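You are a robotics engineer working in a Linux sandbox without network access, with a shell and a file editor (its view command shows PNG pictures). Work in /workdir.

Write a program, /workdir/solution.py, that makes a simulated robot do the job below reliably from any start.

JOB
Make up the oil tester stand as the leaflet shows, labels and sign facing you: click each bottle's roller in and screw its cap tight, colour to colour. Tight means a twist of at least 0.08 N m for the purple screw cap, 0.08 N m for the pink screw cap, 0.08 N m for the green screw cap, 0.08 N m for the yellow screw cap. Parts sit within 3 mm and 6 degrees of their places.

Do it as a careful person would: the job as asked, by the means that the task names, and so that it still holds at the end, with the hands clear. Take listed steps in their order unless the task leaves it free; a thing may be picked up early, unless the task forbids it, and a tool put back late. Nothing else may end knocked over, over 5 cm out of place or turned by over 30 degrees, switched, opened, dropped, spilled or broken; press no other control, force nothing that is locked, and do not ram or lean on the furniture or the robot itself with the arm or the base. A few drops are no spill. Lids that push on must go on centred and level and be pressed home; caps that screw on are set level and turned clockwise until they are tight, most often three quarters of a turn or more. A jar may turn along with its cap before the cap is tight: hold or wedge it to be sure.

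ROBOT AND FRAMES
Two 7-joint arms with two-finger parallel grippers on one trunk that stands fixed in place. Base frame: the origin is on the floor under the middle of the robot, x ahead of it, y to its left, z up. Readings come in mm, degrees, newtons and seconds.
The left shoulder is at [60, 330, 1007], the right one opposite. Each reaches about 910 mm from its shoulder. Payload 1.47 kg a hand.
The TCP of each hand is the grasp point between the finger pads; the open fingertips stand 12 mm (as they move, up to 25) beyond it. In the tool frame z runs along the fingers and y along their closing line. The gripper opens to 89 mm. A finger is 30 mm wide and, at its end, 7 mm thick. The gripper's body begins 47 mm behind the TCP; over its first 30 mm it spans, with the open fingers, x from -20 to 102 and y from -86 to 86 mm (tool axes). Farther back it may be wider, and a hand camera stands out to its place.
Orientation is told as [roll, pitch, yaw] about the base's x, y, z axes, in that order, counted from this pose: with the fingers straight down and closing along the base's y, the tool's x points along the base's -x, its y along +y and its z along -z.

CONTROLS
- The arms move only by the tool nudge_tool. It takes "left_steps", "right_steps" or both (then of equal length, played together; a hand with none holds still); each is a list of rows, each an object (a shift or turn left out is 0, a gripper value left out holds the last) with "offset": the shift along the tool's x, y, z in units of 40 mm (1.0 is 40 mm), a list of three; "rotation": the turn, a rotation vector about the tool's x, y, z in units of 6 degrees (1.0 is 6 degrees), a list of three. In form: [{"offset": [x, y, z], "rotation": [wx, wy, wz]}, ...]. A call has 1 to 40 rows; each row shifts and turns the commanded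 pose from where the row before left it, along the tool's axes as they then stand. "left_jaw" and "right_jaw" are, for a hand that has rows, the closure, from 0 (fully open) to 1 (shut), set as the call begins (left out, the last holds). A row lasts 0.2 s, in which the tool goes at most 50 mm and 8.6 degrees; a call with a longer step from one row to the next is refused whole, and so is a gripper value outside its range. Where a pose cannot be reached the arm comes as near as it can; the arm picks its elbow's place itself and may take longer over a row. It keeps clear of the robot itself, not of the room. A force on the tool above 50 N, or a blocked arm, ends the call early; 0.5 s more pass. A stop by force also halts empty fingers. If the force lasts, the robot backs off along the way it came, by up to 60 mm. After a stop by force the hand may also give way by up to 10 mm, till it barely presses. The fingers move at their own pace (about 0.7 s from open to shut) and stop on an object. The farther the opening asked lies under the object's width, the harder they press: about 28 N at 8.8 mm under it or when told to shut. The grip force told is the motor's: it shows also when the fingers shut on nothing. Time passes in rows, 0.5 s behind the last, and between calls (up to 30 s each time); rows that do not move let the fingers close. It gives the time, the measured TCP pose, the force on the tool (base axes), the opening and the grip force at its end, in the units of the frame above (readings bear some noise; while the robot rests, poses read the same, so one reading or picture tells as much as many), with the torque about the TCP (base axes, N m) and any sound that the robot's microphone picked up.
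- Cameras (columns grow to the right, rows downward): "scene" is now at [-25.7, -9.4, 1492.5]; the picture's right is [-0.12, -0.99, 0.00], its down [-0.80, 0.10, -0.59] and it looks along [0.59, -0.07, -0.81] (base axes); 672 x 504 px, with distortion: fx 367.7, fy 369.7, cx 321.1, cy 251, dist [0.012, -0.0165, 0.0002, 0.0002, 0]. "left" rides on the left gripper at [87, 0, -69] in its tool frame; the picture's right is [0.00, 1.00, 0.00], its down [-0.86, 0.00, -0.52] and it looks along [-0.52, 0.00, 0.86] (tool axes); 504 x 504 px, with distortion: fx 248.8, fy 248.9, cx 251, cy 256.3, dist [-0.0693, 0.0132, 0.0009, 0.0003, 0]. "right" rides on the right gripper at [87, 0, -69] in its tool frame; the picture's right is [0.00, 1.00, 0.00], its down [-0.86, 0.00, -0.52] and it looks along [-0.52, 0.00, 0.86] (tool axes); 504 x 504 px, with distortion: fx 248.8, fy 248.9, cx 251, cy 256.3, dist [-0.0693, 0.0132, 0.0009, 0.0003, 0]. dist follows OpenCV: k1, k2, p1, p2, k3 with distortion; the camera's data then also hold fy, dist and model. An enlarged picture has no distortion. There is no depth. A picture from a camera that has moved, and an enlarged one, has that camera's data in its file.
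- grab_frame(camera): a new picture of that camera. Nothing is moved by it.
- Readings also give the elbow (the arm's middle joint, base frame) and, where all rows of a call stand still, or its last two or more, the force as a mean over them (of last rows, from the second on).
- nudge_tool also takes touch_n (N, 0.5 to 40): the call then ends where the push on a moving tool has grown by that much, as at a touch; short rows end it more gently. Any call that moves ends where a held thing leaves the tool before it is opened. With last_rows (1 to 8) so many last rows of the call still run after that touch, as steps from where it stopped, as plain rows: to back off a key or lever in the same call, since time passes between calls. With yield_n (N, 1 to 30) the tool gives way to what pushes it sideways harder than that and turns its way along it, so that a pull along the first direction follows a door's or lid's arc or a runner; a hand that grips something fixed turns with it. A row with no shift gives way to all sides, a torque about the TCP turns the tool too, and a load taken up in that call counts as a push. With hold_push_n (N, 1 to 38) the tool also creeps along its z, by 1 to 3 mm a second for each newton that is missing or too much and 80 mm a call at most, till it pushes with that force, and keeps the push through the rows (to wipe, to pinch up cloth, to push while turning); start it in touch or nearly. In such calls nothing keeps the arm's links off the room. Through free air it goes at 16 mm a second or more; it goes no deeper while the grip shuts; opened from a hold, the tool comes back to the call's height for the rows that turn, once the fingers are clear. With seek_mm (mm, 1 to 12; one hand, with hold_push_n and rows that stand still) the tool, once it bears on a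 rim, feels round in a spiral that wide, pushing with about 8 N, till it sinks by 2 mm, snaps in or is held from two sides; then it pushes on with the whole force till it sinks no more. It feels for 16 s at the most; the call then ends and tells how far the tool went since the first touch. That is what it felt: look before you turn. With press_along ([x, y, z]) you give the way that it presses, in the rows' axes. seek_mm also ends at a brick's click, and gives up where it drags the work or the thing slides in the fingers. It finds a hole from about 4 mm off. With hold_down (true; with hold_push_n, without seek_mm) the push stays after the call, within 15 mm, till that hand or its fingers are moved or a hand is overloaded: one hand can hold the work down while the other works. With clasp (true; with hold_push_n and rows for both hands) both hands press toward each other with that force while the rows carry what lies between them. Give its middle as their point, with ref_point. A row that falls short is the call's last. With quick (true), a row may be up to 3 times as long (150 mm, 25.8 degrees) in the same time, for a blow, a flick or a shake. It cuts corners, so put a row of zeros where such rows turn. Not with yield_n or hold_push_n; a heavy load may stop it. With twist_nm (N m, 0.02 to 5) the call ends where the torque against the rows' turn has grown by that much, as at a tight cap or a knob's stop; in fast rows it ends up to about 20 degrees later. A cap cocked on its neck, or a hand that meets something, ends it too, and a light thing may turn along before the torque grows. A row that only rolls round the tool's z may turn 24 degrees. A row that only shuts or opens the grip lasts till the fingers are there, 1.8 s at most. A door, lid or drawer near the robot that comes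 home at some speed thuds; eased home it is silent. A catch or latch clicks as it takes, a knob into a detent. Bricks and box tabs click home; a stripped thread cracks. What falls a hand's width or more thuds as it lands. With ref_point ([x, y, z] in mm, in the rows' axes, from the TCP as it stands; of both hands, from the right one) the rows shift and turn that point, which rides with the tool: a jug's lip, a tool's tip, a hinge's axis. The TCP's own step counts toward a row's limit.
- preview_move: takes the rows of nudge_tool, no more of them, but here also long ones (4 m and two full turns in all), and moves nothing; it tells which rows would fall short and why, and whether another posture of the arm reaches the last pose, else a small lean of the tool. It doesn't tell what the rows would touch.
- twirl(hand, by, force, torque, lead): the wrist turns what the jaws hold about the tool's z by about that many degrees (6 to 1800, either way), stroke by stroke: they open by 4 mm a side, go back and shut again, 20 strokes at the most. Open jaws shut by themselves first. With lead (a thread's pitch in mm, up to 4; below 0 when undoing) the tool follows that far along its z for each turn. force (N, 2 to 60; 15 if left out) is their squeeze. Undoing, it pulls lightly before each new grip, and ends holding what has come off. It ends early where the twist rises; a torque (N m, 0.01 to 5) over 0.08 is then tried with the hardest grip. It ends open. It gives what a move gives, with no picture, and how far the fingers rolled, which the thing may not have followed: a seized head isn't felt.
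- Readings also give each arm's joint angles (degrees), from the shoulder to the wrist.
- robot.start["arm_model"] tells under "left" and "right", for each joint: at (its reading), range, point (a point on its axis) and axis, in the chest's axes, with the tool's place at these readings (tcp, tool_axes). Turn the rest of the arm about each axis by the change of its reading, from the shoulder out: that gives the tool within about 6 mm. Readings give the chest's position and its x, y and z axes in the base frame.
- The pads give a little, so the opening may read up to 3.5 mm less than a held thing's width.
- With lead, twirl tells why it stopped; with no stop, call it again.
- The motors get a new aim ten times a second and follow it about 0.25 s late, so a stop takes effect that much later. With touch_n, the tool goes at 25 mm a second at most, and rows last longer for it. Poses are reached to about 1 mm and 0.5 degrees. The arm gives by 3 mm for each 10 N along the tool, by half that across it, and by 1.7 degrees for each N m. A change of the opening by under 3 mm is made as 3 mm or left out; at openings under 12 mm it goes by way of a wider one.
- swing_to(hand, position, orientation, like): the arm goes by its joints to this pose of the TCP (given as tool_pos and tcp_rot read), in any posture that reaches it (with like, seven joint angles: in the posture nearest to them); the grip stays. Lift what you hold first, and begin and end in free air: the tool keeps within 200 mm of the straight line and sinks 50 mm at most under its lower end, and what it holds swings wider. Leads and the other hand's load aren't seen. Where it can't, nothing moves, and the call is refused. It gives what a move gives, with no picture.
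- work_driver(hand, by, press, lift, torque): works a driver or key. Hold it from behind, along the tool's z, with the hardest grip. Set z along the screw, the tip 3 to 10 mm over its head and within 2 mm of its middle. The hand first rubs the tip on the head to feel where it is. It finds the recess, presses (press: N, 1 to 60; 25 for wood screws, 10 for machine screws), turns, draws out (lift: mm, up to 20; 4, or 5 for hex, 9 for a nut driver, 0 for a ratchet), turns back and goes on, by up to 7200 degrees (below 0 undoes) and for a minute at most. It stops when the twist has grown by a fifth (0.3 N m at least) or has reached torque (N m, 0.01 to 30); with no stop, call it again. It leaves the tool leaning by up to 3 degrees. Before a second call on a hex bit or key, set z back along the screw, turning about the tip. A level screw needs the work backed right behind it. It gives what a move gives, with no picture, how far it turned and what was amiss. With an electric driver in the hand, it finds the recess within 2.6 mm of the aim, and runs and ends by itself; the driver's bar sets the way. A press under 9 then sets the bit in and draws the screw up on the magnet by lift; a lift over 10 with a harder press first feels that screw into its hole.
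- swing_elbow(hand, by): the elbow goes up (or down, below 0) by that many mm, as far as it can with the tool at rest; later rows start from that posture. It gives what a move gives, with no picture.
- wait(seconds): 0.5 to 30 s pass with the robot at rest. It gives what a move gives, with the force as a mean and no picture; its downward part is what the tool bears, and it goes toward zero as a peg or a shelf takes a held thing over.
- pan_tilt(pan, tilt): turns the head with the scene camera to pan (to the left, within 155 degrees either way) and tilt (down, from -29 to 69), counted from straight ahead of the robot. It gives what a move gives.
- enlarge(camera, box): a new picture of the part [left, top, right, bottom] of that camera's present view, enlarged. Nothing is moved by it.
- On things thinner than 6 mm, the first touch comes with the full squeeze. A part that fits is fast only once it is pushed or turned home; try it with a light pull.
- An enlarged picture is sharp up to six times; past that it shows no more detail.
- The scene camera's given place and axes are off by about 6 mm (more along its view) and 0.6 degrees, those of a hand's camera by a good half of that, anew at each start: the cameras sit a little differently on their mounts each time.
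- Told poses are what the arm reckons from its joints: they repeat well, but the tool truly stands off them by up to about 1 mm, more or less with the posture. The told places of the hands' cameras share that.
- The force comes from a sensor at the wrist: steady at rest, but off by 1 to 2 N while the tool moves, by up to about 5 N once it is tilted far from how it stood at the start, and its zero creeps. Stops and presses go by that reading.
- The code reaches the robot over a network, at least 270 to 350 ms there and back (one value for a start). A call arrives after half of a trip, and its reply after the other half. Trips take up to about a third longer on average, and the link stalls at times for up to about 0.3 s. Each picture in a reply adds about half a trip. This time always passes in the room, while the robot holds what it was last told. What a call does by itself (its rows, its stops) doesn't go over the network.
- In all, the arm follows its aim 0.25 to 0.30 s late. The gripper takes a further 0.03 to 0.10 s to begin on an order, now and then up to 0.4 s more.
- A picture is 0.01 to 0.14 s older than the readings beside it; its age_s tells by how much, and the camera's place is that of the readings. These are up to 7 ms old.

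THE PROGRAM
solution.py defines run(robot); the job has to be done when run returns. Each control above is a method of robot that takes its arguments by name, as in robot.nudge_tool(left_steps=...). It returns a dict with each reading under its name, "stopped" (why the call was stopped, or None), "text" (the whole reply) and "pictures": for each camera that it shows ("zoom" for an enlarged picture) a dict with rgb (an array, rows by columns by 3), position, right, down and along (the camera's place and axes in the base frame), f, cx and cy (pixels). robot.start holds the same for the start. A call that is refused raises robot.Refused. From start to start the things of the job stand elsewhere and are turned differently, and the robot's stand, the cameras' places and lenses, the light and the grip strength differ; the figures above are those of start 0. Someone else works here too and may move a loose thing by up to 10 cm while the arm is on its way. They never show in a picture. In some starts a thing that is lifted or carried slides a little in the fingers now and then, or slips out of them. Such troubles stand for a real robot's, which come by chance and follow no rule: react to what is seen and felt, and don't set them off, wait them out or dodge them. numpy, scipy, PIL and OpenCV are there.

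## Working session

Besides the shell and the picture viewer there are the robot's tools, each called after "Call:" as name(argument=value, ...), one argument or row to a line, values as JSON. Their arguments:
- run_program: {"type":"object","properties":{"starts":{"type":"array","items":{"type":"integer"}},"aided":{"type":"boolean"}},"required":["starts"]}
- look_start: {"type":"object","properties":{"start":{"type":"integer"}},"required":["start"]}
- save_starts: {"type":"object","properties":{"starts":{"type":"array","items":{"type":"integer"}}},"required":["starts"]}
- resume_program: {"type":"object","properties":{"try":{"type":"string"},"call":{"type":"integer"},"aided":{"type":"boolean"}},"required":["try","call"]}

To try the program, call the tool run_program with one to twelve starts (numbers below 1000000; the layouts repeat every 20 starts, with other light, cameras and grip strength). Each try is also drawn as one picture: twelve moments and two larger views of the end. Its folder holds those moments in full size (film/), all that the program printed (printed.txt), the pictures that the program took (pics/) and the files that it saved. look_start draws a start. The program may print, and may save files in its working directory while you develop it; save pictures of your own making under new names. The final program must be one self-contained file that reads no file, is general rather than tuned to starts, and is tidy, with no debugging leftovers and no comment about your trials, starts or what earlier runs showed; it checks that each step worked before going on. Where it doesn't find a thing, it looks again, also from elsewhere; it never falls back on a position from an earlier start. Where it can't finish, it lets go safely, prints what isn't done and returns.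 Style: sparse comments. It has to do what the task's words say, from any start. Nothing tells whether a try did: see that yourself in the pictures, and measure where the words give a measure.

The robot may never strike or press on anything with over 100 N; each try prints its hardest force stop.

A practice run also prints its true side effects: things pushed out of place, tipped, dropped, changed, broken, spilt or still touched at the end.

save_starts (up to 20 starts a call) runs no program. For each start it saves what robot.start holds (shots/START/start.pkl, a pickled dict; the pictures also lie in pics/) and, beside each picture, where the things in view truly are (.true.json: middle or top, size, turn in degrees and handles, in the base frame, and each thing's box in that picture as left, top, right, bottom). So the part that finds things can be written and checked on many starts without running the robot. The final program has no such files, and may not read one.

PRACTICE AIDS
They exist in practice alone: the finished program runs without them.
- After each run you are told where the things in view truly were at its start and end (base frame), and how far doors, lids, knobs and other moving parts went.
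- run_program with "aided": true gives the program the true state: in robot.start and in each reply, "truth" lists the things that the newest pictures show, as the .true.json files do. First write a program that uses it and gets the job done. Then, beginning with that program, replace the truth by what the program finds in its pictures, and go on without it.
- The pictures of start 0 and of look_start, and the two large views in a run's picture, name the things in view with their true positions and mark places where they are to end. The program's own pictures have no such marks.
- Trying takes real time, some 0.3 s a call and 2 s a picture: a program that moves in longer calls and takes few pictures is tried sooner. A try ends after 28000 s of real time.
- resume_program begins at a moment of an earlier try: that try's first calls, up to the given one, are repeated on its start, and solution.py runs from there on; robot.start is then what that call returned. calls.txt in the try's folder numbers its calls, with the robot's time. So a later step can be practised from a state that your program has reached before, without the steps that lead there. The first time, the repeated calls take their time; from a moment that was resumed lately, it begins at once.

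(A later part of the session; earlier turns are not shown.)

```bash
cd /workdir; ./build.sh; cp -r src /tmp/src_058; cp solution.py /tmp/solution_058.py; cat src/1_geometry.py src/3_calib.py; python -m pyflakes solution.py 2>&1 | head
```

```text
1613 solution.py
"""Make up the oil tester stand: bottles, rollers, caps, scent strip holder, sign."""
from collections import Counter
from contextlib import suppress
from dataclasses import dataclass, replace
from functools import cached_property
from itertools import product

import cv2
import numpy as np
from scipy.spatial.distance import cdist
from scipy.spatial.transform import Rotation

# Lengths are in mm, angles in degrees, forces in N.

# ---------------------------------------------------------------- geometry

UP = np.array([0.0, 0.0, 1.0])


def vec(*values):
    return np.array(values, float)


def norm(v):
    return np.linalg.norm(v, axis=-1)


def wrap(angle, period=360):
    return (angle + period / 2) % period - period / 2


def turn(axis, angle):
    return Rotation.from_euler(axis, angle, degrees=True).as_matrix()


def spin(rotation_vector):
    return Rotation.from_rotvec(rotation_vector, degrees=True).as_matrix()


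def spin_of(R):
    return Rotation.from_matrix(R).as_rotvec(degrees=True)


def heading(yaw):
    return turn("z", yaw)[:, 0]


def bearing(v):
    return float(np.degrees(np.arctan2(v[1], v[0])))


def elevation(v):
    return float(np.degrees(np.arctan2(v[2], norm(v[:2]))))


def raised(point, level):
    """The point, lifted to this level if it lies lower."""
    return np.r_[point[:2], max(point[2], level)]


def grid(*axes):
    return np.array(list(product(*axes)), float)


def steps(reach, step):
    return np.arange(-reach, reach + step / 2, step)


class Pose:
    def __init__(self, p=(0, 0, 0), R=np.eye(3)):
        self.p, self.R = np.array(p, float), R

    def __call__(self, points):
        return np.asarray(points, float) @ self.R.T + self.p

    def __matmul__(self, other):
        return Pose(self(other.p), self.R @ other.R)

    def inverse(self):
        return Pose(-self.p @ self.R, self.R.T)

    def shifted(self, offset):
        return Pose(self.p + offset, self.R)

    @property
    def yaw(self):
        return bearing(self.R[:, 0])


def line(a, b, n):
    """Edge samples: n pairs of a point and one a little farther along."""
    a, b = vec(*a), vec(*b)
    points = np.linspace(a, b, n)
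    return np.stack([points, points + 0.1 * (b - a) / norm(b - a)], 1)


def rectangle(x, y, z, half_x, half_y, spacing=3.0, corner=1.5):
    sides = []
    for k in (1, -1):
        ends = k * vec(half_x - corner, half_y - corner)
        sides.append(line((-ends[0], -k * half_y, 0), (ends[0], -k * half_y, 0), int(2 * half_x / spacing)))
        sides.append(line((k * half_x, -ends[1], 0), (k * half_x, ends[1], 0), int(2 * half_y / spacing)))
    return np.vstack(sides) + vec(x, y, z)


def ring(radius, z, n=16):
    angles = np.arange(n) * 2 * np.pi / n
    return np.c_[radius * np.cos(angles), radius * np.sin(angles), np.full(n, z)]


def circle(radius, z, n=48):
    points = ring(radius, z, n)
    return np.stack([points, points + 0.1 * np.cross(UP, points) / radius], 1)


def block(xs, ys, zs, spacing):
    """Points that fill a box."""
    return grid(*(np.linspace(a, b, int(np.ceil((b - a) / spacing)) + 1) for a, b in (xs, ys, zs)))


# ---------------------------------------------------------------- hand camera

# Outline of a finger: ends of each edge as (tool x, outward from the pad, tool z from the tip) and its samples.
FINGER_EDGES = (
    ((10, 0, -1.56), (-10, 0, -1.56), 14),
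    ((-14.54, 0, -7), (-14.54, 0, -22), 12),
    ((15.96, 6.88, -18), (15.96, 6.88, -5), 14),
    ((15.53, 6, -2.26), (15.53, 3, -2.26), 5),
    ((7.88, 13.86, -30), (7.88, 13.86, -13), 12),
)


def fingertip(width):
    """How far the fingertips stand beyond the TCP at this opening."""
    return np.sqrt(55 ** 2 - (width / 2 - 9) ** 2) - 29.9


def finger_edges(width, side):
    edges = [line(a, b, n) if side > 0 else line(b, a, n) for a, b, n in FINGER_EDGES]
    return (np.vstack(edges) + vec(0, width / 2, fingertip(width))) * vec(1, side, 1)


def camera_correction(pictures, mount):
    """How the camera truly sits, from (view, opening, side) pictures of the fingers."""
    shots = []
    for view, width, side in pictures:
        view.eye = Pose()
        shots.append((view, view.tone.mean(2), mount.inverse()(finger_edges(width, side))))
    pose = best_shift(shots, Pose(), grid(steps(9, 0.75), steps(9, 0.75), steps(12, 1.5)))
    pose, share = fit_edges(shots, pose, vec(4, 4, 6, 0.3, 0.3, 0.3), (2, 1.2, 0.8, 0.5, 0.4, 0.4))
    return pose.inverse(), share


# ---------------------------------------------------------------- the stand

# The stand's frame lies in the middle of its top, x away from the robot.
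COLOURS = ("purple", "pink", "green", "yellow")
STAND_HEIGHT = 30
BOARD_HEIGHT = 9
PATCH = {colour: vec(-44, 115 - 58 * k, 0) for k, colour in enumerate(COLOURS)}
SOCKET = {colour: vec(-18, 115 - 58 * k, -20) for k, colour in enumerate(COLOURS)}
HOLE = vec(-5, -118, -14)
SLOT = vec(40, 28, -16)
PATCH_EDGES = np.vstack([rectangle(*p, 6, 15) for p in PATCH.values()])
SOCKET_EDGES = {colour: rectangle(x, y, -2, 13.5, 13.5) for colour, (x, y, _) in SOCKET.items()}
HOLE_EDGES = circle(16, -2, 40) + HOLE * (1, 1, 0)
SLOT_EDGES = rectangle(*SLOT[:2], -2, 1.5, 61.4, 4, 1.3)
STAND_BODY = block((-55, 55), (-150, 150), (-STAND_HEIGHT, 0), 10)
STAND_TOP = block((-45, 45), (-140, 140), (0, 0), 5)
NAME_PLATE = block((-11, -11), (-22, 22), (-STAND_HEIGHT, 0), 50)
# What has the shades of a part on the bare stand.
STAND_MARKS = (*((p + block((-6, 6), (-15, 15), (0, 0), 30), [colour]) for colour, p in PATCH.items()),
               *((p + NAME_PLATE, [colour, "busy"]) for colour, p in PATCH.items()),
               *((edges[:, 0], ["glass"]) for edges in (HOLE_EDGES, SLOT_EDGES, *SOCKET_EDGES.values())))


def white_balance(view, stand):
    """Gains that give the stand's four colour patches their usual mean colour."""
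    spots = [stand(p + grid(steps(3, 3), steps(9, 3), [0])) for p in PATCH.values()]
    return vec(118, 100, 82) / np.mean([np.median(sample(view.rgb, view.project(s)), 0) for s in spots], 0)


def fit_stand(view, guess, doubt, filled=()):
    """The stand's pose near a guess whose height is in this much doubt; filled sockets don't count."""
    edges = [PATCH_EDGES, HOLE_EDGES, *(e for colour, e in SOCKET_EDGES.items() if colour not in filled)]
    shots = [(view, view.tone, np.vstack(edges if filled else edges + [SLOT_EDGES]))]
    guess = best_shift(shots, guess, grid(steps(4, 1), steps(4, 1), [0]))
    return fit_edges(shots, guess, vec(5, 5, doubt, 0, 0, 3), (2.5, 1.5, 0.8, 0.8))


def find_stand(view, heights, filled=()):
    """The stand's pose from its purple and green patches, or None; its top lies between these two heights."""
    def blobs(colour):
        _, _, stats, centres = cv2.connectedComponentsWithStats(np.uint8(view.shades[colour] > 0.5))
        return [view.unproject(c, view.eye.p[2] - 1) - view.eye.p for c in centres[1:][stats[1:, 4] > 20]]

    best, best_share = None, 0.4
    for purple, green in product(blobs("purple"), blobs("green")):
        depth = norm(PATCH["purple"] - PATCH["green"]) / max(norm(purple - green), 1e-6)
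        yaw = wrap(bearing(purple - green) - 90)
        level = np.clip(view.eye.p[2] - depth, *heights)
        # The leaflet's drawings of the stand are too small, or cut off by the picture's edge.
        if abs((view.eye.p[2] - level) / depth - 1) < 0.2 and abs(yaw) < 50:
            R = turn("z", yaw)
            guess = Pose(view.eye.p + (view.eye.p[2] - level) * purple - R @ PATCH["purple"], R)
            pose, share = fit_stand(view, guess, min(np.ptp(heights), 5), filled)
            if share > best_share and view.shows(view.project(pose(PATCH_EDGES))).all():
                best, best_share = pose, share
    return best
python3.13: No module named pyflakes
```

Call:
run_program(
  starts=[132,133,134,135,136,137,138,139,140,141,142,143],
)

```text
start 132: the program ran to its end; ended at 1554 s after 711 calls; force stops 0; side effects: none; picture: runs/058_start132/film.png
truly, at the start (base frame, mm): calm blend bottle middle [732.0, -200.0, 787.0], turned -76.0 degrees; love blend bottle middle [735.0, -275.0, 787.0], turned -112.0 degrees; luck blend bottle middle [732.0, 220.0, 787.0], turned -99.0 degrees; joy blend bottle middle [735.0, 295.0, 787.0], turned -63.0 degrees; oil sign middle [809.0, 255.0, 813.0], turned -90.0 degrees; scent strip holder middle [802.0, -235.0, 788.0], turned 0.0 degrees; purple roller middle [602.0, 225.0, 764.0], turned 0.0 degrees; purple screw cap middle [665.0, -270.0, 766.0], turned 0.0 degrees; pink roller middle [602.0, -260.0, 764.0], turned 0.0 degrees; pink screw cap middle [665.0, 220.0, 766.0], turned 0.0 degrees; green roller middle [602.0, -205.0, 764.0], turned 0.0 degrees; green screw cap middle [665.0, 290.0, 766.0], turned 0.0 degrees; yellow roller middle [602.0, 280.0, 764.0], turned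 0.0 degrees; yellow screw cap middle [665.0, -200.0, 766.0], turned 0.0 degrees; door middle [0.0, -672.0, 999.0], turned to 0.0 degrees (shut 0.0, open 100.0)
truly, at the end (base frame, mm): calm blend bottle middle [721.0, 124.0, 797.0], turned -92.0 degrees; love blend bottle middle [721.0, 66.0, 797.0], turned -93.0 degrees; luck blend bottle middle [720.0, 9.0, 797.0], turned -92.0 degrees; joy blend bottle middle [720.0, -49.0, 797.0], turned -92.0 degrees; oil sign middle [777.0, 37.0, 825.0], turned -90.0 degrees; scent strip holder middle [734.0, -109.0, 804.0], turned 75.0 degrees; purple roller middle [721.0, 124.0, 839.0], turned -4.0 degrees; purple screw cap middle [721.0, 124.0, 839.0], turned 77.0 degrees; pink screw cap middle [721.0, 66.0, 839.0], turned 36.0 degrees; green roller middle [720.0, 9.0, 839.0], turned 25.0 degrees; green screw cap middle [720.0, 9.0, 839.0], turned 32.0 degrees; yellow roller middle [720.0, -49.0, 839.0], turned 58.0 degrees; yellow screw cap middle [720.0, -49.0, 839.0], turned 81.0 degrees; moon t-shirt middle [785.0, 531.0, 775.0], its own corners (two of the hem, then the upper outer ends) [[810.0, 471.0, 741.0], [763.0, 522.0, 741.0], [797.0, 635.0, 742.0], [825.0, 555.0, 741.0]], the middle of its top edge [806.0, 547.0, 817.0], 17% lying open; oil work board middle [702.0, 10.0, 753.0], turned -90.0 degrees; tester stand middle [738.0, 9.0, 764.0], turned -90.0 degrees
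truly, parts that move: door turns from 0 (shut) to 100 (open) degrees: 0 at the start, 0 to 0 on the way, 0 at the end

start 133: the program ran to its end; ended at 1484 s after 707 calls; force stops 0; side effects: none; picture: runs/058_start133/film.png
truly, at the start (base frame, mm): calm blend bottle middle [732.0, -200.0, 787.0], turned -76.0 degrees; love blend bottle middle [735.0, -275.0, 787.0], turned -112.0 degrees; luck blend bottle middle [732.0, 220.0, 787.0], turned -99.0 degrees; joy blend bottle middle [735.0, 295.0, 787.0], turned -63.0 degrees; oil sign middle [809.0, 255.0, 813.0], turned -90.0 degrees; scent strip holder middle [802.0, -235.0, 788.0], turned 0.0 degrees; purple roller middle [602.0, 225.0, 764.0], turned 0.0 degrees; purple screw cap middle [665.0, -270.0, 766.0], turned 0.0 degrees; pink roller middle [602.0, -260.0, 764.0], turned 0.0 degrees; pink screw cap middle [665.0, 220.0, 766.0], turned 0.0 degrees; green roller middle [602.0, -205.0, 764.0], turned 0.0 degrees; green screw cap middle [665.0, 290.0, 766.0], turned 0.0 degrees; yellow roller middle [602.0, 280.0, 764.0], turned 0.0 degrees; yellow screw cap middle [665.0, -200.0, 766.0], turned 0.0 degrees; door middle [0.0, -672.0, 999.0], turned to 0.0 degrees (shut 0.0, open 100.0)
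truly, at the end (base frame, mm): calm blend bottle middle [718.0, 125.0, 797.0], turned -92.0 degrees; love blend bottle middle [718.0, 67.0, 797.0], turned -93.0 degrees; luck blend bottle middle [718.0, 9.0, 797.0], turned -92.0 degrees; joy blend bottle middle [718.0, -49.0, 797.0], turned -92.0 degrees; oil sign middle [774.0, 38.0, 825.0], turned -90.0 degrees; scent strip holder middle [733.0, -109.0, 804.0], turned 75.0 degrees; purple roller middle [718.0, 125.0, 839.0], turned -20.0 degrees; purple screw cap middle [718.0, 125.0, 839.0], turned 78.0 degrees; pink roller middle [718.0, 67.0, 839.0], turned 28.0 degrees; pink screw cap middle [718.0, 67.0, 839.0], turned 35.0 degrees; green roller middle [718.0, 9.0, 839.0], turned 25.0 degrees; green screw cap middle [718.0, 9.0, 839.0], turned 31.0 degrees; yellow roller middle [718.0, -49.0, 839.0], turned -32.0 degrees; yellow screw cap middle [718.0, -49.0, 839.0], turned 81.0 degrees; moon t-shirt middle [785.0, 531.0, 775.0], its own corners (two of the hem, then the upper outer ends) [[810.0, 471.0, 741.0], [763.0, 522.0, 741.0], [797.0, 635.0, 742.0], [825.0, 555.0, 741.0]], the middle of its top edge [806.0, 547.0, 817.0], 17% lying open; oil work board middle [701.0, 10.0, 753.0], turned -90.0 degrees
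truly, parts that move: door turns from 0 (shut) to 100 (open) degrees: 0 at the start, 0 to 0 on the way, 0 at the end

start 134: the program ran to its end; ended at 1491 s after 690 calls; force stops 0; side effects: none; picture: runs/058_start134/film.png
truly, at the start (base frame, mm): calm blend bottle middle [732.0, -200.0, 787.0], turned -76.0 degrees; love blend bottle middle [735.0, -275.0, 787.0], turned -112.0 degrees; luck blend bottle middle [732.0, 220.0, 787.0], turned -99.0 degrees; joy blend bottle middle [735.0, 295.0, 787.0], turned -63.0 degrees; oil sign middle [809.0, 255.0, 813.0], turned -90.0 degrees; scent strip holder middle [802.0, -235.0, 788.0], turned 0.0 degrees; purple roller middle [602.0, 225.0, 764.0], turned 0.0 degrees; purple screw cap middle [665.0, -270.0, 766.0], turned 0.0 degrees; pink roller middle [602.0, -260.0, 764.0], turned 0.0 degrees; pink screw cap middle [665.0, 220.0, 766.0], turned 0.0 degrees; green roller middle [602.0, -205.0, 764.0], turned 0.0 degrees; green screw cap middle [665.0, 290.0, 766.0], turned 0.0 degrees; yellow roller middle [602.0, 280.0, 764.0], turned 0.0 degrees; yellow screw cap middle [665.0, -200.0, 766.0], turned 0.0 degrees; door middle [0.0, -672.0, 999.0], turned to 0.0 degrees (shut 0.0, open 100.0)
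truly, at the end (base frame, mm): calm blend bottle middle [720.0, 125.0, 797.0], turned -93.0 degrees; love blend bottle middle [720.0, 67.0, 797.0], turned -92.0 degrees; luck blend bottle middle [720.0, 9.0, 797.0], turned -93.0 degrees; joy blend bottle middle [719.0, -49.0, 797.0], turned -92.0 degrees; oil sign middle [777.0, 39.0, 825.0], turned -90.0 degrees; scent strip holder middle [734.0, -108.0, 804.0], turned 75.0 degrees; purple roller middle [720.0, 125.0, 839.0], turned -110.0 degrees; purple screw cap middle [720.0, 125.0, 839.0], turned 77.0 degrees; pink roller middle [720.0, 67.0, 839.0], turned 29.0 degrees; pink screw cap middle [720.0, 67.0, 839.0], turned 36.0 degrees; green roller middle [720.0, 9.0, 839.0], turned 24.0 degrees; green screw cap middle [720.0, 9.0, 839.0], turned 31.0 degrees; yellow roller middle [719.0, -49.0, 839.0], turned 43.0 degrees; yellow screw cap middle [719.0, -49.0, 839.0], turned 81.0 degrees; moon t-shirt middle [785.0, 531.0, 775.0], its own corners (two of the hem, then the upper outer ends) [[810.0, 471.0, 741.0], [763.0, 522.0, 741.0], [797.0, 635.0, 742.0], [825.0, 555.0, 741.0]], the middle of its top edge [806.0, 547.0, 817.0], 17% lying open; oil work board middle [702.0, 10.0, 753.0], turned -90.0 degrees
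truly, parts that move: door turns from 0 (shut) to 100 (open) degrees: 0 at the start, 0 to 0 on the way, 0 at the end

start 135: the program ran to its end; ended at 1534 s after 702 calls; force stops 0; side effects: none; picture: runs/058_start135/film.png
truly, at the start (base frame, mm): calm blend bottle middle [732.0, -200.0, 787.0], turned -76.0 degrees; love blend bottle middle [735.0, -275.0, 787.0], turned -112.0 degrees; luck blend bottle middle [732.0, 220.0, 787.0], turned -99.0 degrees; joy blend bottle middle [735.0, 295.0, 787.0], turned -63.0 degrees; oil sign middle [809.0, 255.0, 813.0], turned -90.0 degrees; scent strip holder middle [802.0, -235.0, 788.0], turned 0.0 degrees; purple roller middle [602.0, 225.0, 764.0], turned 0.0 degrees; purple screw cap middle [665.0, -270.0, 766.0], turned 0.0 degrees; pink roller middle [602.0, -260.0, 764.0], turned 0.0 degrees; pink screw cap middle [665.0, 220.0, 766.0], turned 0.0 degrees; green roller middle [602.0, -205.0, 764.0], turned 0.0 degrees; green screw cap middle [665.0, 290.0, 766.0], turned 0.0 degrees; yellow roller middle [602.0, 280.0, 764.0], turned 0.0 degrees; yellow screw cap middle [665.0, -200.0, 766.0], turned 0.0 degrees; oil work board middle [702.0, 10.0, 753.0], turned -90.0 degrees; tester stand middle [737.0, 10.0, 764.0], turned -90.0 degrees
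truly, at the end (base frame, mm): calm blend bottle middle [718.0, 125.0, 797.0], turned -93.0 degrees; love blend bottle middle [718.0, 67.0, 797.0], turned -92.0 degrees; luck blend bottle middle [718.0, 9.0, 797.0], turned -93.0 degrees; joy blend bottle middle [718.0, -49.0, 797.0], turned -92.0 degrees; oil sign middle [775.0, 38.0, 825.0], turned -90.0 degrees; scent strip holder middle [730.0, -108.0, 804.0], turned 75.0 degrees; purple roller middle [718.0, 125.0, 839.0], turned -20.0 degrees; purple screw cap middle [718.0, 125.0, 839.0], turned 83.0 degrees; pink screw cap middle [718.0, 67.0, 839.0], turned 36.0 degrees; green screw cap middle [718.0, 9.0, 839.0], turned 31.0 degrees; yellow roller middle [718.0, -49.0, 839.0], turned -32.0 degrees; yellow screw cap middle [718.0, -49.0, 839.0], turned 81.0 degrees; moon t-shirt middle [785.0, 531.0, 775.0], its own corners (two of the hem, then the upper outer ends) [[810.0, 471.0, 741.0], [763.0, 522.0, 741.0], [797.0, 635.0, 742.0], [825.0, 555.0, 741.0]], the middle of its top edge [806.0, 547.0, 817.0], 17% lying open; oil work board middle [702.0, 10.0, 753.0], turned -90.0 degrees; tester stand middle [736.0, 10.0, 764.0], turned -90.0 degrees

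start 136: the program ran to its end; ended at 1483 s after 703 calls; force stops 0; side effects: none; picture: runs/058_start136/film.png
truly, at the start (base frame, mm): calm blend bottle middle [732.0, -200.0, 787.0], turned -76.0 degrees; love blend bottle middle [735.0, -275.0, 787.0], turned -112.0 degrees; luck blend bottle middle [732.0, 220.0, 787.0], turned -99.0 degrees; joy blend bottle middle [735.0, 295.0, 787.0], turned -63.0 degrees; oil sign middle [809.0, 255.0, 813.0], turned -90.0 degrees; scent strip holder middle [802.0, -235.0, 788.0], turned 0.0 degrees; purple roller middle [602.0, 225.0, 764.0], turned 0.0 degrees; purple screw cap middle [665.0, -270.0, 766.0], turned 0.0 degrees; pink roller middle [602.0, -260.0, 764.0], turned 0.0 degrees; pink screw cap middle [665.0, 220.0, 766.0], turned 0.0 degrees; green roller middle [602.0, -205.0, 764.0], turned 0.0 degrees; green screw cap middle [665.0, 290.0, 766.0], turned 0.0 degrees; yellow roller middle [602.0, 280.0, 764.0], turned 0.0 degrees; yellow screw cap middle [665.0, -200.0, 766.0], turned 0.0 degrees; door middle [0.0, -672.0, 999.0], turned to 0.0 degrees (shut 0.0, open 100.0)
truly, at the end (base frame, mm): calm blend bottle middle [718.0, 125.0, 797.0], turned -92.0 degrees; love blend bottle middle [718.0, 67.0, 797.0], turned -92.0 degrees; luck blend bottle middle [718.0, 9.0, 797.0], turned -93.0 degrees; joy blend bottle middle [718.0, -49.0, 797.0], turned -92.0 degrees; oil sign middle [774.0, 38.0, 825.0], turned -90.0 degrees; scent strip holder middle [731.0, -108.0, 804.0], turned 74.0 degrees; purple roller middle [718.0, 125.0, 839.0], turned -20.0 degrees; purple screw cap middle [718.0, 125.0, 839.0], turned 77.0 degrees; pink screw cap middle [718.0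, 67.0, 839.0], turned 36.0 degrees; green screw cap middle [718.0, 9.0, 839.0], turned 31.0 degrees; yellow roller middle [718.0, -49.0, 839.0], turned -32.0 degrees; yellow screw cap middle [718.0, -49.0, 839.0], turned 81.0 degrees; moon t-shirt middle [785.0, 531.0, 775.0], its own corners (two of the hem, then the upper outer ends) [[810.0, 471.0, 741.0], [763.0, 522.0, 741.0], [797.0, 635.0, 742.0], [825.0, 555.0, 741.0]], the middle of its top edge [806.0, 547.0, 817.0], 17% lying open; oil work board middle [701.0, 10.0, 753.0], turned -90.0 degrees; tester stand middle [736.0, 10.0, 764.0], turned -90.0 degrees
truly, parts that move: door turns from 0 (shut) to 100 (open) degrees: 0 at the start, 0 to 0 on the way, 0 at the end

start 137: the program ran to its end; ended at 1446 s after 671 calls; force stops 0; side effects: none; picture: runs/058_start137/film.png
truly, at the start (base frame, mm): calm blend bottle middle [732.0, -200.0, 787.0], turned -76.0 degrees; love blend bottle middle [735.0, -275.0, 787.0], turned -112.0 degrees; luck blend bottle middle [732.0, 220.0, 787.0], turned -99.0 degrees; joy blend bottle middle [735.0, 295.0, 787.0], turned -63.0 degrees; oil sign middle [809.0, 255.0, 813.0], turned -90.0 degrees; scent strip holder middle [802.0, -235.0, 788.0], turned 0.0 degrees; purple roller middle [602.0, 225.0, 764.0], turned 0.0 degrees; purple screw cap middle [665.0, -270.0, 766.0], turned 0.0 degrees; pink roller middle [602.0, -260.0, 764.0], turned 0.0 degrees; pink screw cap middle [665.0, 220.0, 766.0], turned 0.0 degrees; green roller middle [602.0, -205.0, 764.0], turned 0.0 degrees; green screw cap middle [665.0, 290.0, 766.0], turned 0.0 degrees; yellow roller middle [602.0, 280.0, 764.0], turned 0.0 degrees; yellow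 screw cap middle [665.0, -200.0, 766.0], turned 0.0 degrees; door middle [0.0, -672.0, 999.0], turned to 0.0 degrees (shut 0.0, open 100.0)
truly, at the end (base frame, mm): calm blend bottle middle [719.0, 125.0, 797.0], turned -92.0 degrees; love blend bottle middle [719.0, 67.0, 797.0], turned -92.0 degrees; luck blend bottle middle [719.0, 9.0, 797.0], turned -92.0 degrees; joy blend bottle middle [719.0, -49.0, 797.0], turned -92.0 degrees; oil sign middle [775.0, 36.0, 825.0], turned -90.0 degrees; scent strip holder middle [731.0, -109.0, 804.0], turned 75.0 degrees; purple roller middle [719.0, 125.0, 839.0], turned -21.0 degrees; purple screw cap middle [719.0, 125.0, 839.0], turned 77.0 degrees; pink roller middle [719.0, 67.0, 839.0], turned 29.0 degrees; pink screw cap middle [719.0, 67.0, 839.0], turned 36.0 degrees; green roller middle [719.0, 9.0, 839.0], turned 26.0 degrees; green screw cap middle [719.0, 9.0, 839.0], turned 32.0 degrees; yellow roller middle [719.0, -49.0, 839.0], turned -48.0 degrees; yellow screw cap middle [719.0, -49.0, 839.0], turned 81.0 degrees; moon t-shirt middle [785.0, 531.0, 775.0], its own corners (two of the hem, then the upper outer ends) [[810.0, 471.0, 741.0], [763.0, 522.0, 741.0], [797.0, 635.0, 742.0], [825.0, 555.0, 741.0]], the middle of its top edge [806.0, 547.0, 817.0], 17% lying open; oil work board middle [702.0, 10.0, 753.0], turned -90.0 degrees
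truly, parts that move: door turns from 0 (shut) to 100 (open) degrees: 0 at the start, 0 to 0 on the way, 0 at the end

start 138: the program ran to its end; ended at 1455 s after 691 calls; force stops 0; side effects: none; picture: runs/058_start138/film.png
truly, at the start (base frame, mm): calm blend bottle middle [732.0, -200.0, 787.0], turned -76.0 degrees; love blend bottle middle [735.0, -275.0, 787.0], turned -112.0 degrees; luck blend bottle middle [732.0, 220.0, 787.0], turned -99.0 degrees; joy blend bottle middle [735.0, 295.0, 787.0], turned -63.0 degrees; oil sign middle [809.0, 255.0, 813.0], turned -90.0 degrees; scent strip holder middle [802.0, -235.0, 788.0], turned 0.0 degrees; purple roller middle [602.0, 225.0, 764.0], turned 0.0 degrees; purple screw cap middle [665.0, -270.0, 766.0], turned 0.0 degrees; pink roller middle [602.0, -260.0, 764.0], turned 0.0 degrees; pink screw cap middle [665.0, 220.0, 766.0], turned 0.0 degrees; green roller middle [602.0, -205.0, 764.0], turned 0.0 degrees; green screw cap middle [665.0, 290.0, 766.0], turned 0.0 degrees; yellow roller middle [602.0, 280.0, 764.0], turned 0.0 degrees; yellow screw cap middle [665.0, -200.0, 766.0], turned 0.0 degrees; moon t-shirt middle [785.0, 531.0, 775.0], its own corners (two of the hem, then the upper outer ends) [[810.0, 471.0, 741.0], [763.0, 522.0, 741.0], [797.0, 635.0, 742.0], [825.0, 555.0, 741.0]], the middle of its top edge [806.0, 547.0, 817.0], 17% lying open; oil work board middle [702.0, 10.0, 753.0], turned -90.0 degrees
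truly, at the end (base frame, mm): calm blend bottle middle [719.0, 125.0, 797.0], turned -93.0 degrees; love blend bottle middle [719.0, 67.0, 797.0], turned -92.0 degrees; luck blend bottle middle [719.0, 9.0, 797.0], turned -92.0 degrees; joy blend bottle middle [719.0, -49.0, 797.0], turned -92.0 degrees; oil sign middle [775.0, 38.0, 825.0], turned -90.0 degrees; scent strip holder middle [731.0, -109.0, 804.0], turned 75.0 degrees; purple roller middle [719.0, 125.0, 839.0], turned 70.0 degrees; purple screw cap middle [719.0, 125.0, 839.0], turned 77.0 degrees; pink screw cap middle [719.0, 67.0, 839.0], turned 36.0 degrees; green screw cap middle [719.0, 9.0, 839.0], turned 32.0 degrees; yellow roller middle [719.0, -49.0, 839.0], turned -32.0 degrees; yellow screw cap middle [719.0, -49.0, 839.0], turned 85.0 degrees; moon t-shirt middle [785.0, 531.0, 775.0], its own corners (two of the hem, then the upper outer ends) [[810.0, 471.0, 741.0], [763.0, 522.0, 741.0], [797.0, 635.0, 742.0], [825.0, 555.0, 741.0]], the middle of its top edge [806.0, 547.0, 817.0], 17% lying open; oil work board middle [702.0, 10.0, 753.0], turned -90.0 degrees; tester stand middle [737.0, 10.0, 764.0], turned -90.0 degrees

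start 139: the program ran to its end; ended at 1435 s after 677 calls; force stops 0; side effects: none; picture: runs/058_start139/film.png
truly, at the start (base frame, mm): calm blend bottle middle [732.0, -200.0, 787.0], turned -76.0 degrees; love blend bottle middle [735.0, -275.0, 787.0], turned -112.0 degrees; luck blend bottle middle [732.0, 220.0, 787.0], turned -99.0 degrees; joy blend bottle middle [735.0, 295.0, 787.0], turned -63.0 degrees; oil sign middle [809.0, 255.0, 813.0], turned -90.0 degrees; scent strip holder middle [802.0, -235.0, 788.0], turned 0.0 degrees; purple roller middle [602.0, 225.0, 764.0], turned 0.0 degrees; purple screw cap middle [665.0, -270.0, 766.0], turned 0.0 degrees; pink roller middle [602.0, -260.0, 764.0], turned 0.0 degrees; pink screw cap middle [665.0, 220.0, 766.0], turned 0.0 degrees; green roller middle [602.0, -205.0, 764.0], turned 0.0 degrees; green screw cap middle [665.0, 290.0, 766.0], turned 0.0 degrees; yellow roller middle [602.0, 280.0, 764.0], turned 0.0 degrees; yellow screw cap middle [665.0, -200.0, 766.0], turned 0.0 degrees
truly, at the end (base frame, mm): calm blend bottle middle [718.0, 126.0, 797.0], turned -92.0 degrees; love blend bottle middle [718.0, 68.0, 797.0], turned -92.0 degrees; luck blend bottle middle [718.0, 10.0, 797.0], turned -92.0 degrees; joy blend bottle middle [718.0, -48.0, 797.0], turned -92.0 degrees; oil sign middle [775.0, 39.0, 825.0], turned -90.0 degrees; scent strip holder middle [731.0, -106.0, 804.0], turned 75.0 degrees; purple roller middle [718.0, 126.0, 839.0], turned -20.0 degrees; purple screw cap middle [718.0, 126.0, 839.0], turned 77.0 degrees; pink screw cap middle [718.0, 68.0, 839.0], turned 36.0 degrees; green roller middle [718.0, 10.0, 839.0], turned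 25.0 degrees; green screw cap middle [718.0, 10.0, 839.0], turned 32.0 degrees; yellow roller middle [718.0, -48.0, 839.0], turned -32.0 degrees; yellow screw cap middle [718.0, -48.0, 839.0], turned 81.0 degrees; moon t-shirt middle [785.0, 531.0, 775.0], its own corners (two of the hem, then the upper outer ends) [[810.0, 471.0, 741.0], [763.0, 522.0, 741.0], [797.0, 635.0, 742.0], [825.0, 555.0, 741.0]], the middle of its top edge [806.0, 547.0, 817.0], 17% lying open; oil work board middle [701.0, 10.0, 753.0], turned -90.0 degrees; tester stand middle [736.0, 11.0, 764.0], turned -90.0 degrees

start 140: the program ran to its end; ended at 1478 s after 676 calls; force stops 0; side effects: none; picture: runs/058_start140/film.png
truly, at the start (base frame, mm): calm blend bottle middle [732.0, -200.0, 787.0], turned -76.0 degrees; love blend bottle middle [735.0, -275.0, 787.0], turned -112.0 degrees; luck blend bottle middle [732.0, 220.0, 787.0], turned -99.0 degrees; joy blend bottle middle [735.0, 295.0, 787.0], turned -63.0 degrees; oil sign middle [809.0, 255.0, 813.0], turned -90.0 degrees; scent strip holder middle [802.0, -235.0, 788.0], turned 0.0 degrees; purple roller middle [602.0, 225.0, 764.0], turned 0.0 degrees; purple screw cap middle [665.0, -270.0, 766.0], turned 0.0 degrees; pink roller middle [602.0, -260.0, 764.0], turned 0.0 degrees; pink screw cap middle [665.0, 220.0, 766.0], turned 0.0 degrees; green roller middle [602.0, -205.0, 764.0], turned 0.0 degrees; green screw cap middle [665.0, 290.0, 766.0], turned 0.0 degrees; yellow roller middle [602.0, 280.0, 764.0], turned 0.0 degrees; yellow screw cap middle [665.0, -200.0, 766.0], turned 0.0 degrees; door middle [0.0, -672.0, 999.0], turned to 0.0 degrees (shut 0.0, open 100.0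)
truly, at the end (base frame, mm): calm blend bottle middle [718.0, 124.0, 797.0], turned -92.0 degrees; love blend bottle middle [718.0, 66.0, 797.0], turned -92.0 degrees; luck blend bottle middle [718.0, 8.0, 797.0], turned -92.0 degrees; joy blend bottle middle [718.0, -50.0, 797.0], turned -92.0 degrees; oil sign middle [774.0, 36.0, 825.0], turned -90.0 degrees; scent strip holder middle [730.0, -108.0, 804.0], turned 75.0 degrees; purple roller middle [718.0, 124.0, 839.0], turned -19.0 degrees; purple screw cap middle [718.0, 124.0, 839.0], turned 78.0 degrees; pink roller middle [718.0, 66.0, 839.0], turned 29.0 degrees; pink screw cap middle [718.0, 66.0, 839.0], turned 36.0 degrees; green roller middle [718.0, 8.0, 839.0], turned 25.0 degrees; green screw cap middle [718.0, 8.0, 839.0], turned 32.0 degrees; yellow roller middle [718.0, -50.0, 839.0], turned -32.0 degrees; yellow screw cap middle [718.0, -50.0, 839.0], turned 80.0 degrees; moon t-shirt middle [785.0, 531.0, 775.0], its own corners (two of the hem, then the upper outer ends) [[810.0, 471.0, 741.0], [763.0, 522.0, 741.0], [797.0, 635.0, 742.0], [825.0, 555.0, 741.0]], the middle of its top edge [806.0, 547.0, 817.0], 17% lying open; oil work board middle [702.0, 10.0, 753.0], turned -90.0 degrees
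truly, parts that move: door turns from 0 (shut) to 100 (open) degrees: 0 at the start, 0 to 0 on the way, 0 at the end

start 141: the program ran to its end; ended at 1641 s after 746 calls; force stops 0; side effects: none; picture: runs/058_start141/film.png
truly, at the start (base frame, mm): calm blend bottle middle [732.0, -200.0, 787.0], turned -76.0 degrees; love blend bottle middle [735.0, -275.0, 787.0], turned -112.0 degrees; luck blend bottle middle [732.0, 220.0, 787.0], turned -99.0 degrees; joy blend bottle middle [735.0, 295.0, 787.0], turned -63.0 degrees; oil sign middle [809.0, 255.0, 813.0], turned -90.0 degrees; scent strip holder middle [802.0, -235.0, 788.0], turned 0.0 degrees; purple roller middle [602.0, 225.0, 764.0], turned 0.0 degrees; purple screw cap middle [665.0, -270.0, 766.0], turned 0.0 degrees; pink roller middle [602.0, -260.0, 764.0], turned 0.0 degrees; pink screw cap middle [665.0, 220.0, 766.0], turned 0.0 degrees; green roller middle [602.0, -205.0, 764.0], turned 0.0 degrees; green screw cap middle [665.0, 290.0, 766.0], turned 0.0 degrees; yellow roller middle [602.0, 280.0, 764.0], turned 0.0 degrees; yellow screw cap middle [665.0, -200.0, 766.0], turned 0.0 degrees; door middle [0.0, -672.0, 999.0], turned to 0.0 degrees (shut 0.0, open 100.0)
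truly, at the end (base frame, mm): calm blend bottle middle [719.0, 125.0, 797.0], turned -92.0 degrees; love blend bottle middle [719.0, 67.0, 797.0], turned -93.0 degrees; luck blend bottle middle [719.0, 9.0, 797.0], turned -92.0 degrees; joy blend bottle middle [719.0, -49.0, 797.0], turned -93.0 degrees; oil sign middle [776.0, 37.0, 825.0], turned -90.0 degrees; scent strip holder middle [733.0, -107.0, 804.0], turned 75.0 degrees; purple roller middle [719.0, 125.0, 839.0], turned -19.0 degrees; purple screw cap middle [719.0, 125.0, 839.0], turned 100.0 degrees; pink screw cap middle [719.0, 67.0, 839.0], turned 36.0 degrees; green roller middle [719.0, 9.0, 839.0], turned -1.0 degrees; green screw cap middle [719.0, 9.0, 839.0], turned 32.0 degrees; yellow roller middle [719.0, -49.0, 839.0], turned -33.0 degrees; yellow screw cap middle [719.0, -49.0, 839.0], turned 81.0 degrees; moon t-shirt middle [785.0, 531.0, 775.0], its own corners (two of the hem, then the upper outer ends) [[810.0, 471.0, 741.0], [763.0, 522.0, 741.0], [797.0, 635.0, 742.0], [825.0, 555.0, 741.0]], the middle of its top edge [806.0, 547.0, 817.0], 17% lying open; oil work board middle [702.0, 10.0, 753.0], turned -90.0 degrees; tester stand middle [737.0, 10.0, 764.0], turned -90.0 degrees
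truly, parts that move: door turns from 0 (shut) to 100 (open) degrees: 0 at the start, 0 to 0 on the way, 0 at the end

start 142: the program ran to its end; ended at 1453 s after 674 calls; force stops 0; side effects: none; picture: runs/058_start142/film.png
truly, at the start (base frame, mm): calm blend bottle middle [732.0, -200.0, 787.0], turned -76.0 degrees; love blend bottle middle [735.0, -275.0, 787.0], turned -112.0 degrees; luck blend bottle middle [732.0, 220.0, 787.0], turned -99.0 degrees; joy blend bottle middle [735.0, 295.0, 787.0], turned -63.0 degrees; oil sign middle [809.0, 255.0, 813.0], turned -90.0 degrees; scent strip holder middle [802.0, -235.0, 788.0], turned 0.0 degrees; purple roller middle [602.0, 225.0, 764.0], turned 0.0 degrees; purple screw cap middle [665.0, -270.0, 766.0], turned 0.0 degrees; pink roller middle [602.0, -260.0, 764.0], turned 0.0 degrees; pink screw cap middle [665.0, 220.0, 766.0], turned 0.0 degrees; green roller middle [602.0, -205.0, 764.0], turned 0.0 degrees; green screw cap middle [665.0, 290.0, 766.0], turned 0.0 degrees; yellow roller middle [602.0, 280.0, 764.0], turned 0.0 degrees; yellow screw cap middle [665.0, -200.0, 766.0], turned 0.0 degrees; oil work board middle [702.0, 10.0, 753.0], turned -90.0 degrees; tester stand middle [737.0, 10.0, 764.0], turned -90.0 degrees
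truly, at the end (base frame, mm): calm blend bottle middle [717.0, 124.0, 797.0], turned -92.0 degrees; love blend bottle middle [717.0, 66.0, 797.0], turned -92.0 degrees; luck blend bottle middle [717.0, 8.0, 797.0], turned -92.0 degrees; joy blend bottle middle [718.0, -50.0, 797.0], turned -92.0 degrees; oil sign middle [774.0, 36.0, 825.0], turned -90.0 degrees; scent strip holder middle [731.0, -109.0, 804.0], turned 75.0 degrees; purple roller middle [717.0, 124.0, 839.0], turned -19.0 degrees; purple screw cap middle [717.0, 124.0, 839.0], turned 78.0 degrees; pink roller middle [717.0, 66.0, 839.0], turned 29.0 degrees; pink screw cap middle [717.0, 66.0, 839.0], turned 36.0 degrees; green roller middle [717.0, 8.0, 839.0], turned 25.0 degrees; green screw cap middle [717.0, 8.0, 839.0], turned 31.0 degrees; yellow roller middle [718.0, -50.0, 839.0], turned -32.0 degrees; yellow screw cap middle [718.0, -50.0, 839.0], turned 81.0 degrees; moon t-shirt middle [785.0, 531.0, 775.0], its own corners (two of the hem, then the upper outer ends) [[810.0, 471.0, 741.0], [763.0, 522.0, 741.0], [797.0, 635.0, 742.0], [825.0, 555.0, 741.0]], the middle of its top edge [806.0, 547.0, 817.0], 17% lying open; oil work board middle [701.0, 10.0, 753.0], turned -90.0 degrees

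start 143: the program ran to its end; ended at 1864 s after 885 calls; force stops 0; side effects: none; picture: runs/058_start143/film.png
truly, at the start (base frame, mm): calm blend bottle middle [732.0, -200.0, 787.0], turned -76.0 degrees; love blend bottle middle [735.0, -275.0, 787.0], turned -112.0 degrees; luck blend bottle middle [732.0, 220.0, 787.0], turned -99.0 degrees; joy blend bottle middle [735.0, 295.0, 787.0], turned -63.0 degrees; oil sign middle [809.0, 255.0, 813.0], turned -90.0 degrees; scent strip holder middle [802.0, -235.0, 788.0], turned 0.0 degrees; purple roller middle [602.0, 225.0, 764.0], turned 0.0 degrees; purple screw cap middle [665.0, -270.0, 766.0], turned 0.0 degrees; pink roller middle [602.0, -260.0, 764.0], turned 0.0 degrees; pink screw cap middle [665.0, 220.0, 766.0], turned 0.0 degrees; green roller middle [602.0, -205.0, 764.0], turned 0.0 degrees; green screw cap middle [665.0, 290.0, 766.0], turned 0.0 degrees; yellow roller middle [602.0, 280.0, 764.0], turned 0.0 degrees; yellow screw cap middle [665.0, -200.0, 766.0], turned 0.0 degrees; door middle [0.0, -672.0, 999.0], turned to 0.0 degrees (shut 0.0, open 100.0)
truly, at the end (base frame, mm): calm blend bottle middle [721.0, 124.0, 797.0], turned -92.0 degrees; love blend bottle middle [721.0, 66.0, 797.0], turned -92.0 degrees; luck blend bottle middle [721.0, 8.0, 797.0], turned -92.0 degrees; joy blend bottle middle [722.0, -50.0, 797.0], turned -92.0 degrees; oil sign middle [778.0, 36.0, 825.0], turned -89.0 degrees; scent strip holder middle [734.0, -108.0, 804.0], turned 74.0 degrees; purple roller middle [721.0, 124.0, 839.0], turned -20.0 degrees; purple screw cap middle [721.0, 124.0, 839.0], turned 70.0 degrees; pink screw cap middle [721.0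, 66.0, 839.0], turned 36.0 degrees; green screw cap middle [721.0, 8.0, 839.0], turned 32.0 degrees; yellow roller middle [722.0, -50.0, 839.0], turned -31.0 degrees; yellow screw cap middle [722.0, -50.0, 839.0], turned 81.0 degrees; moon t-shirt middle [785.0, 531.0, 775.0], its own corners (two of the hem, then the upper outer ends) [[810.0, 471.0, 741.0], [763.0, 522.0, 741.0], [797.0, 635.0, 742.0], [825.0, 555.0, 741.0]], the middle of its top edge [806.0, 547.0, 817.0], 17% lying open; oil work board middle [702.0, 10.0, 753.0], turned -90.0 degrees; tester stand middle [740.0, 9.0, 764.0], turned -90.0 degrees
truly, parts that move: door turns from 0 (shut) to 100 (open) degrees: 0 at the start, 0 to 0 on the way, 0 at the end
```

```bash
cd /workdir; ls runs/058_start143 runs/058_start143/film | head -50; head -c 600 runs/058_start143/calls.txt; echo; for s in $(seq 132 143); do d=runs/058_start$s; echo "$s printed:$(wc -c < $d/printed.txt) snap:$(grep -c snap $d/calls.txt) twist:$(grep -c 'torque grew' $d/calls.txt) left:$(grep -c 'left the tool' $d/calls.txt) thud:$(grep -c thud $d/calls.txt) pics:$(ls $d/pics/*.png | wc -l)"; done
```

```text
runs/058_start143:
calls.txt
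film
film.png
pics
printed.txt
solution.py

runs/058_start143/film:
00_0s.png
01_53s.png
02_113s.png
03_181s.png
04_286s.png
05_442s.png
06_679s.png
07_838s.png
08_1040s.png
09_1281s.png
10_1578s.png
11_1864s.png
1 1.4 s nudge_tool
2 4.0 s nudge_tool
3 8.2 s swing_to
4 12.7 s swing_to
5 14.1 s pan_tilt
6 14.5 s enlarge
7 18.9 s nudge_tool
8 20.7 s nudge_tool
9 21.1 s enlarge
10 21.7 s enlarge
11 24.1 s nudge_tool
12 24.5 s enlarge
13 25.1 s enlarge
14 28.3 s nudge_tool
15 28.6 s enlarge
16 32.0 s nudge_tool
17 33.3 s swing_to
18 36.6 s nudge_tool
19 37.1 s enlarge
20 40.3 s nudge_tool
21 40.7 s enlarge
22 47.6 s nudge_tool
23 49.0 s swing_to
24 53.0 s nudge_tool
25 54.9 s nudge_tool
26 55.4 s enlarge
27 56.0 s enlarge
28 58.5 s nudge_tool
29 58.9 s enlarge
30 59.5 s enlarge
31 62.8 s nudge_tool
32 63.2
132 printed:0 snap:0 twist:0 left:0 thud:0 pics:113
133 printed:0 snap:0 twist:0 left:0 thud:0 pics:113
134 printed:0 snap:0 twist:0 left:0 thud:0 pics:113
135 printed:0 snap:0 twist:0 left:0 thud:0 pics:115
136 printed:0 snap:0 twist:0 left:0 thud:0 pics:115
137 printed:0 snap:0 twist:0 left:0 thud:0 pics:110
138 printed:0 snap:0 twist:0 left:0 thud:0 pics:114
139 printed:0 snap:0 twist:0 left:0 thud:0 pics:111
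140 printed:0 snap:0 twist:0 left:0 thud:0 pics:112
141 printed:0 snap:0 twist:0 left:0 thud:0 pics:122
142 printed:0 snap:0 twist:0 left:0 thud:0 pics:111
143 printed:0 snap:0 twist:0 left:0 thud:0 pics:143
```

View /workdir/runs/058_start143/film.png

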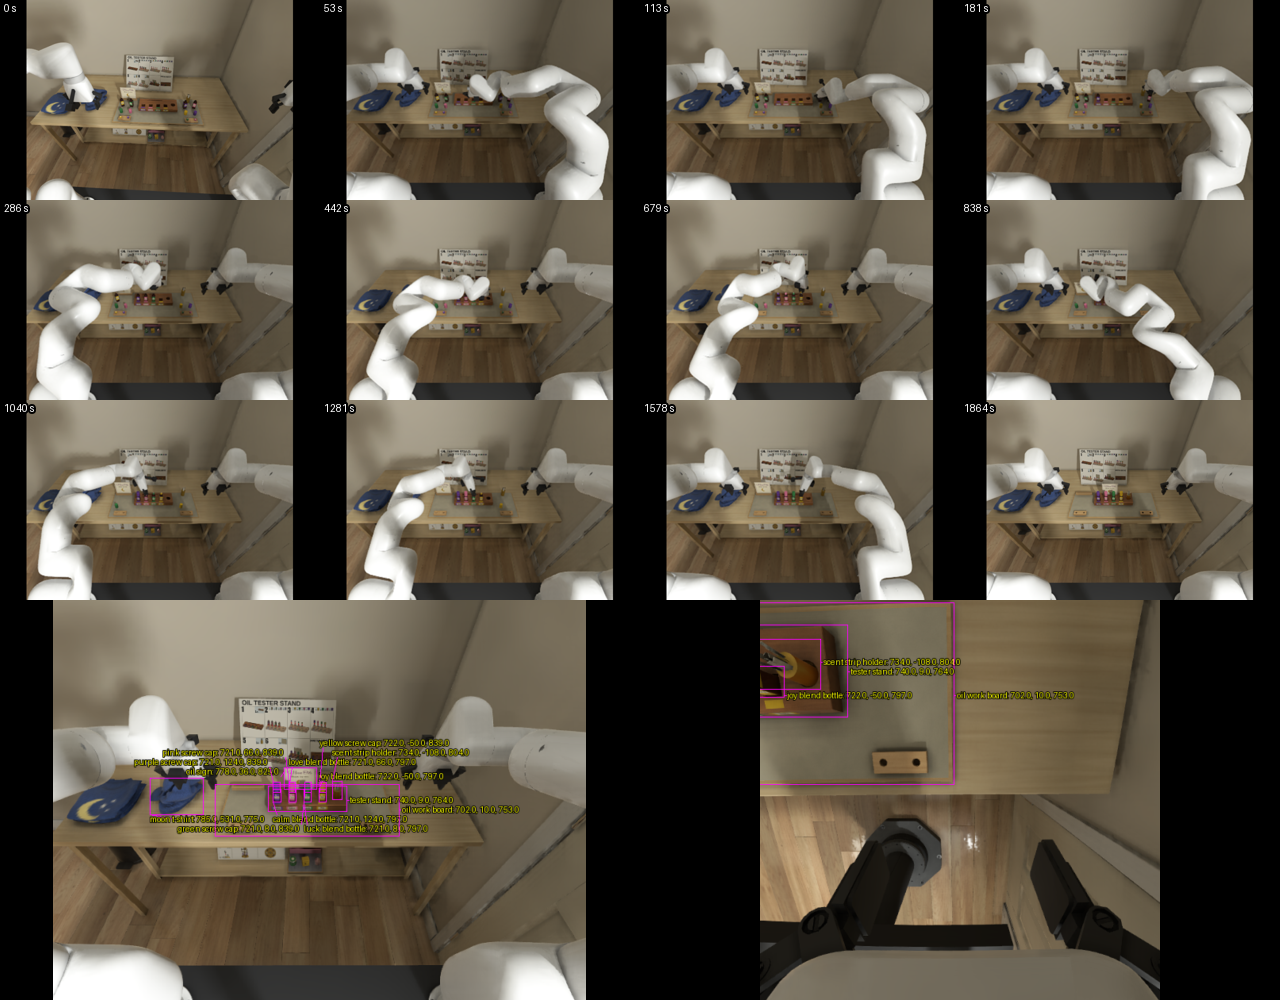

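```bash
cd /workdir; ls runs/058_start143/pics | sed -n '1,12p'; python - <<'E'
import glob,cv2,numpy as np
fs=sorted(glob.glob('runs/058_start143/pics/*.png'))
def sheet(fs,out,n=12,s=140):
    ims=[]
    for f in fs:
        im=cv2.resize(cv2.imread(f),(s,s),interpolation=cv2.INTER_AREA); im=(255*(im/255)**.75).astype(np.uint8)
        cv2.putText(im,f.split('/')[-1][:3],(2,12),0,.45,(0,255,255),1); ims.append(im)
    while len(ims)%n: ims.append(ims[0]*0)
    cv2.imwrite(out,np.vstack([np.hstack(ims[i:i+n]) for i in range(0,len(ims),n)]))
sheet(fs[17:137],'/tmp/a.png')
E
```

```text
000_left.json
000_left.png
000_right.json
000_right.png
000_scene.json
000_scene.png
008_zoom.json
008_zoom.png
012_zoom.json
012_zoom.png
013_zoom.json
013_zoom.png
```

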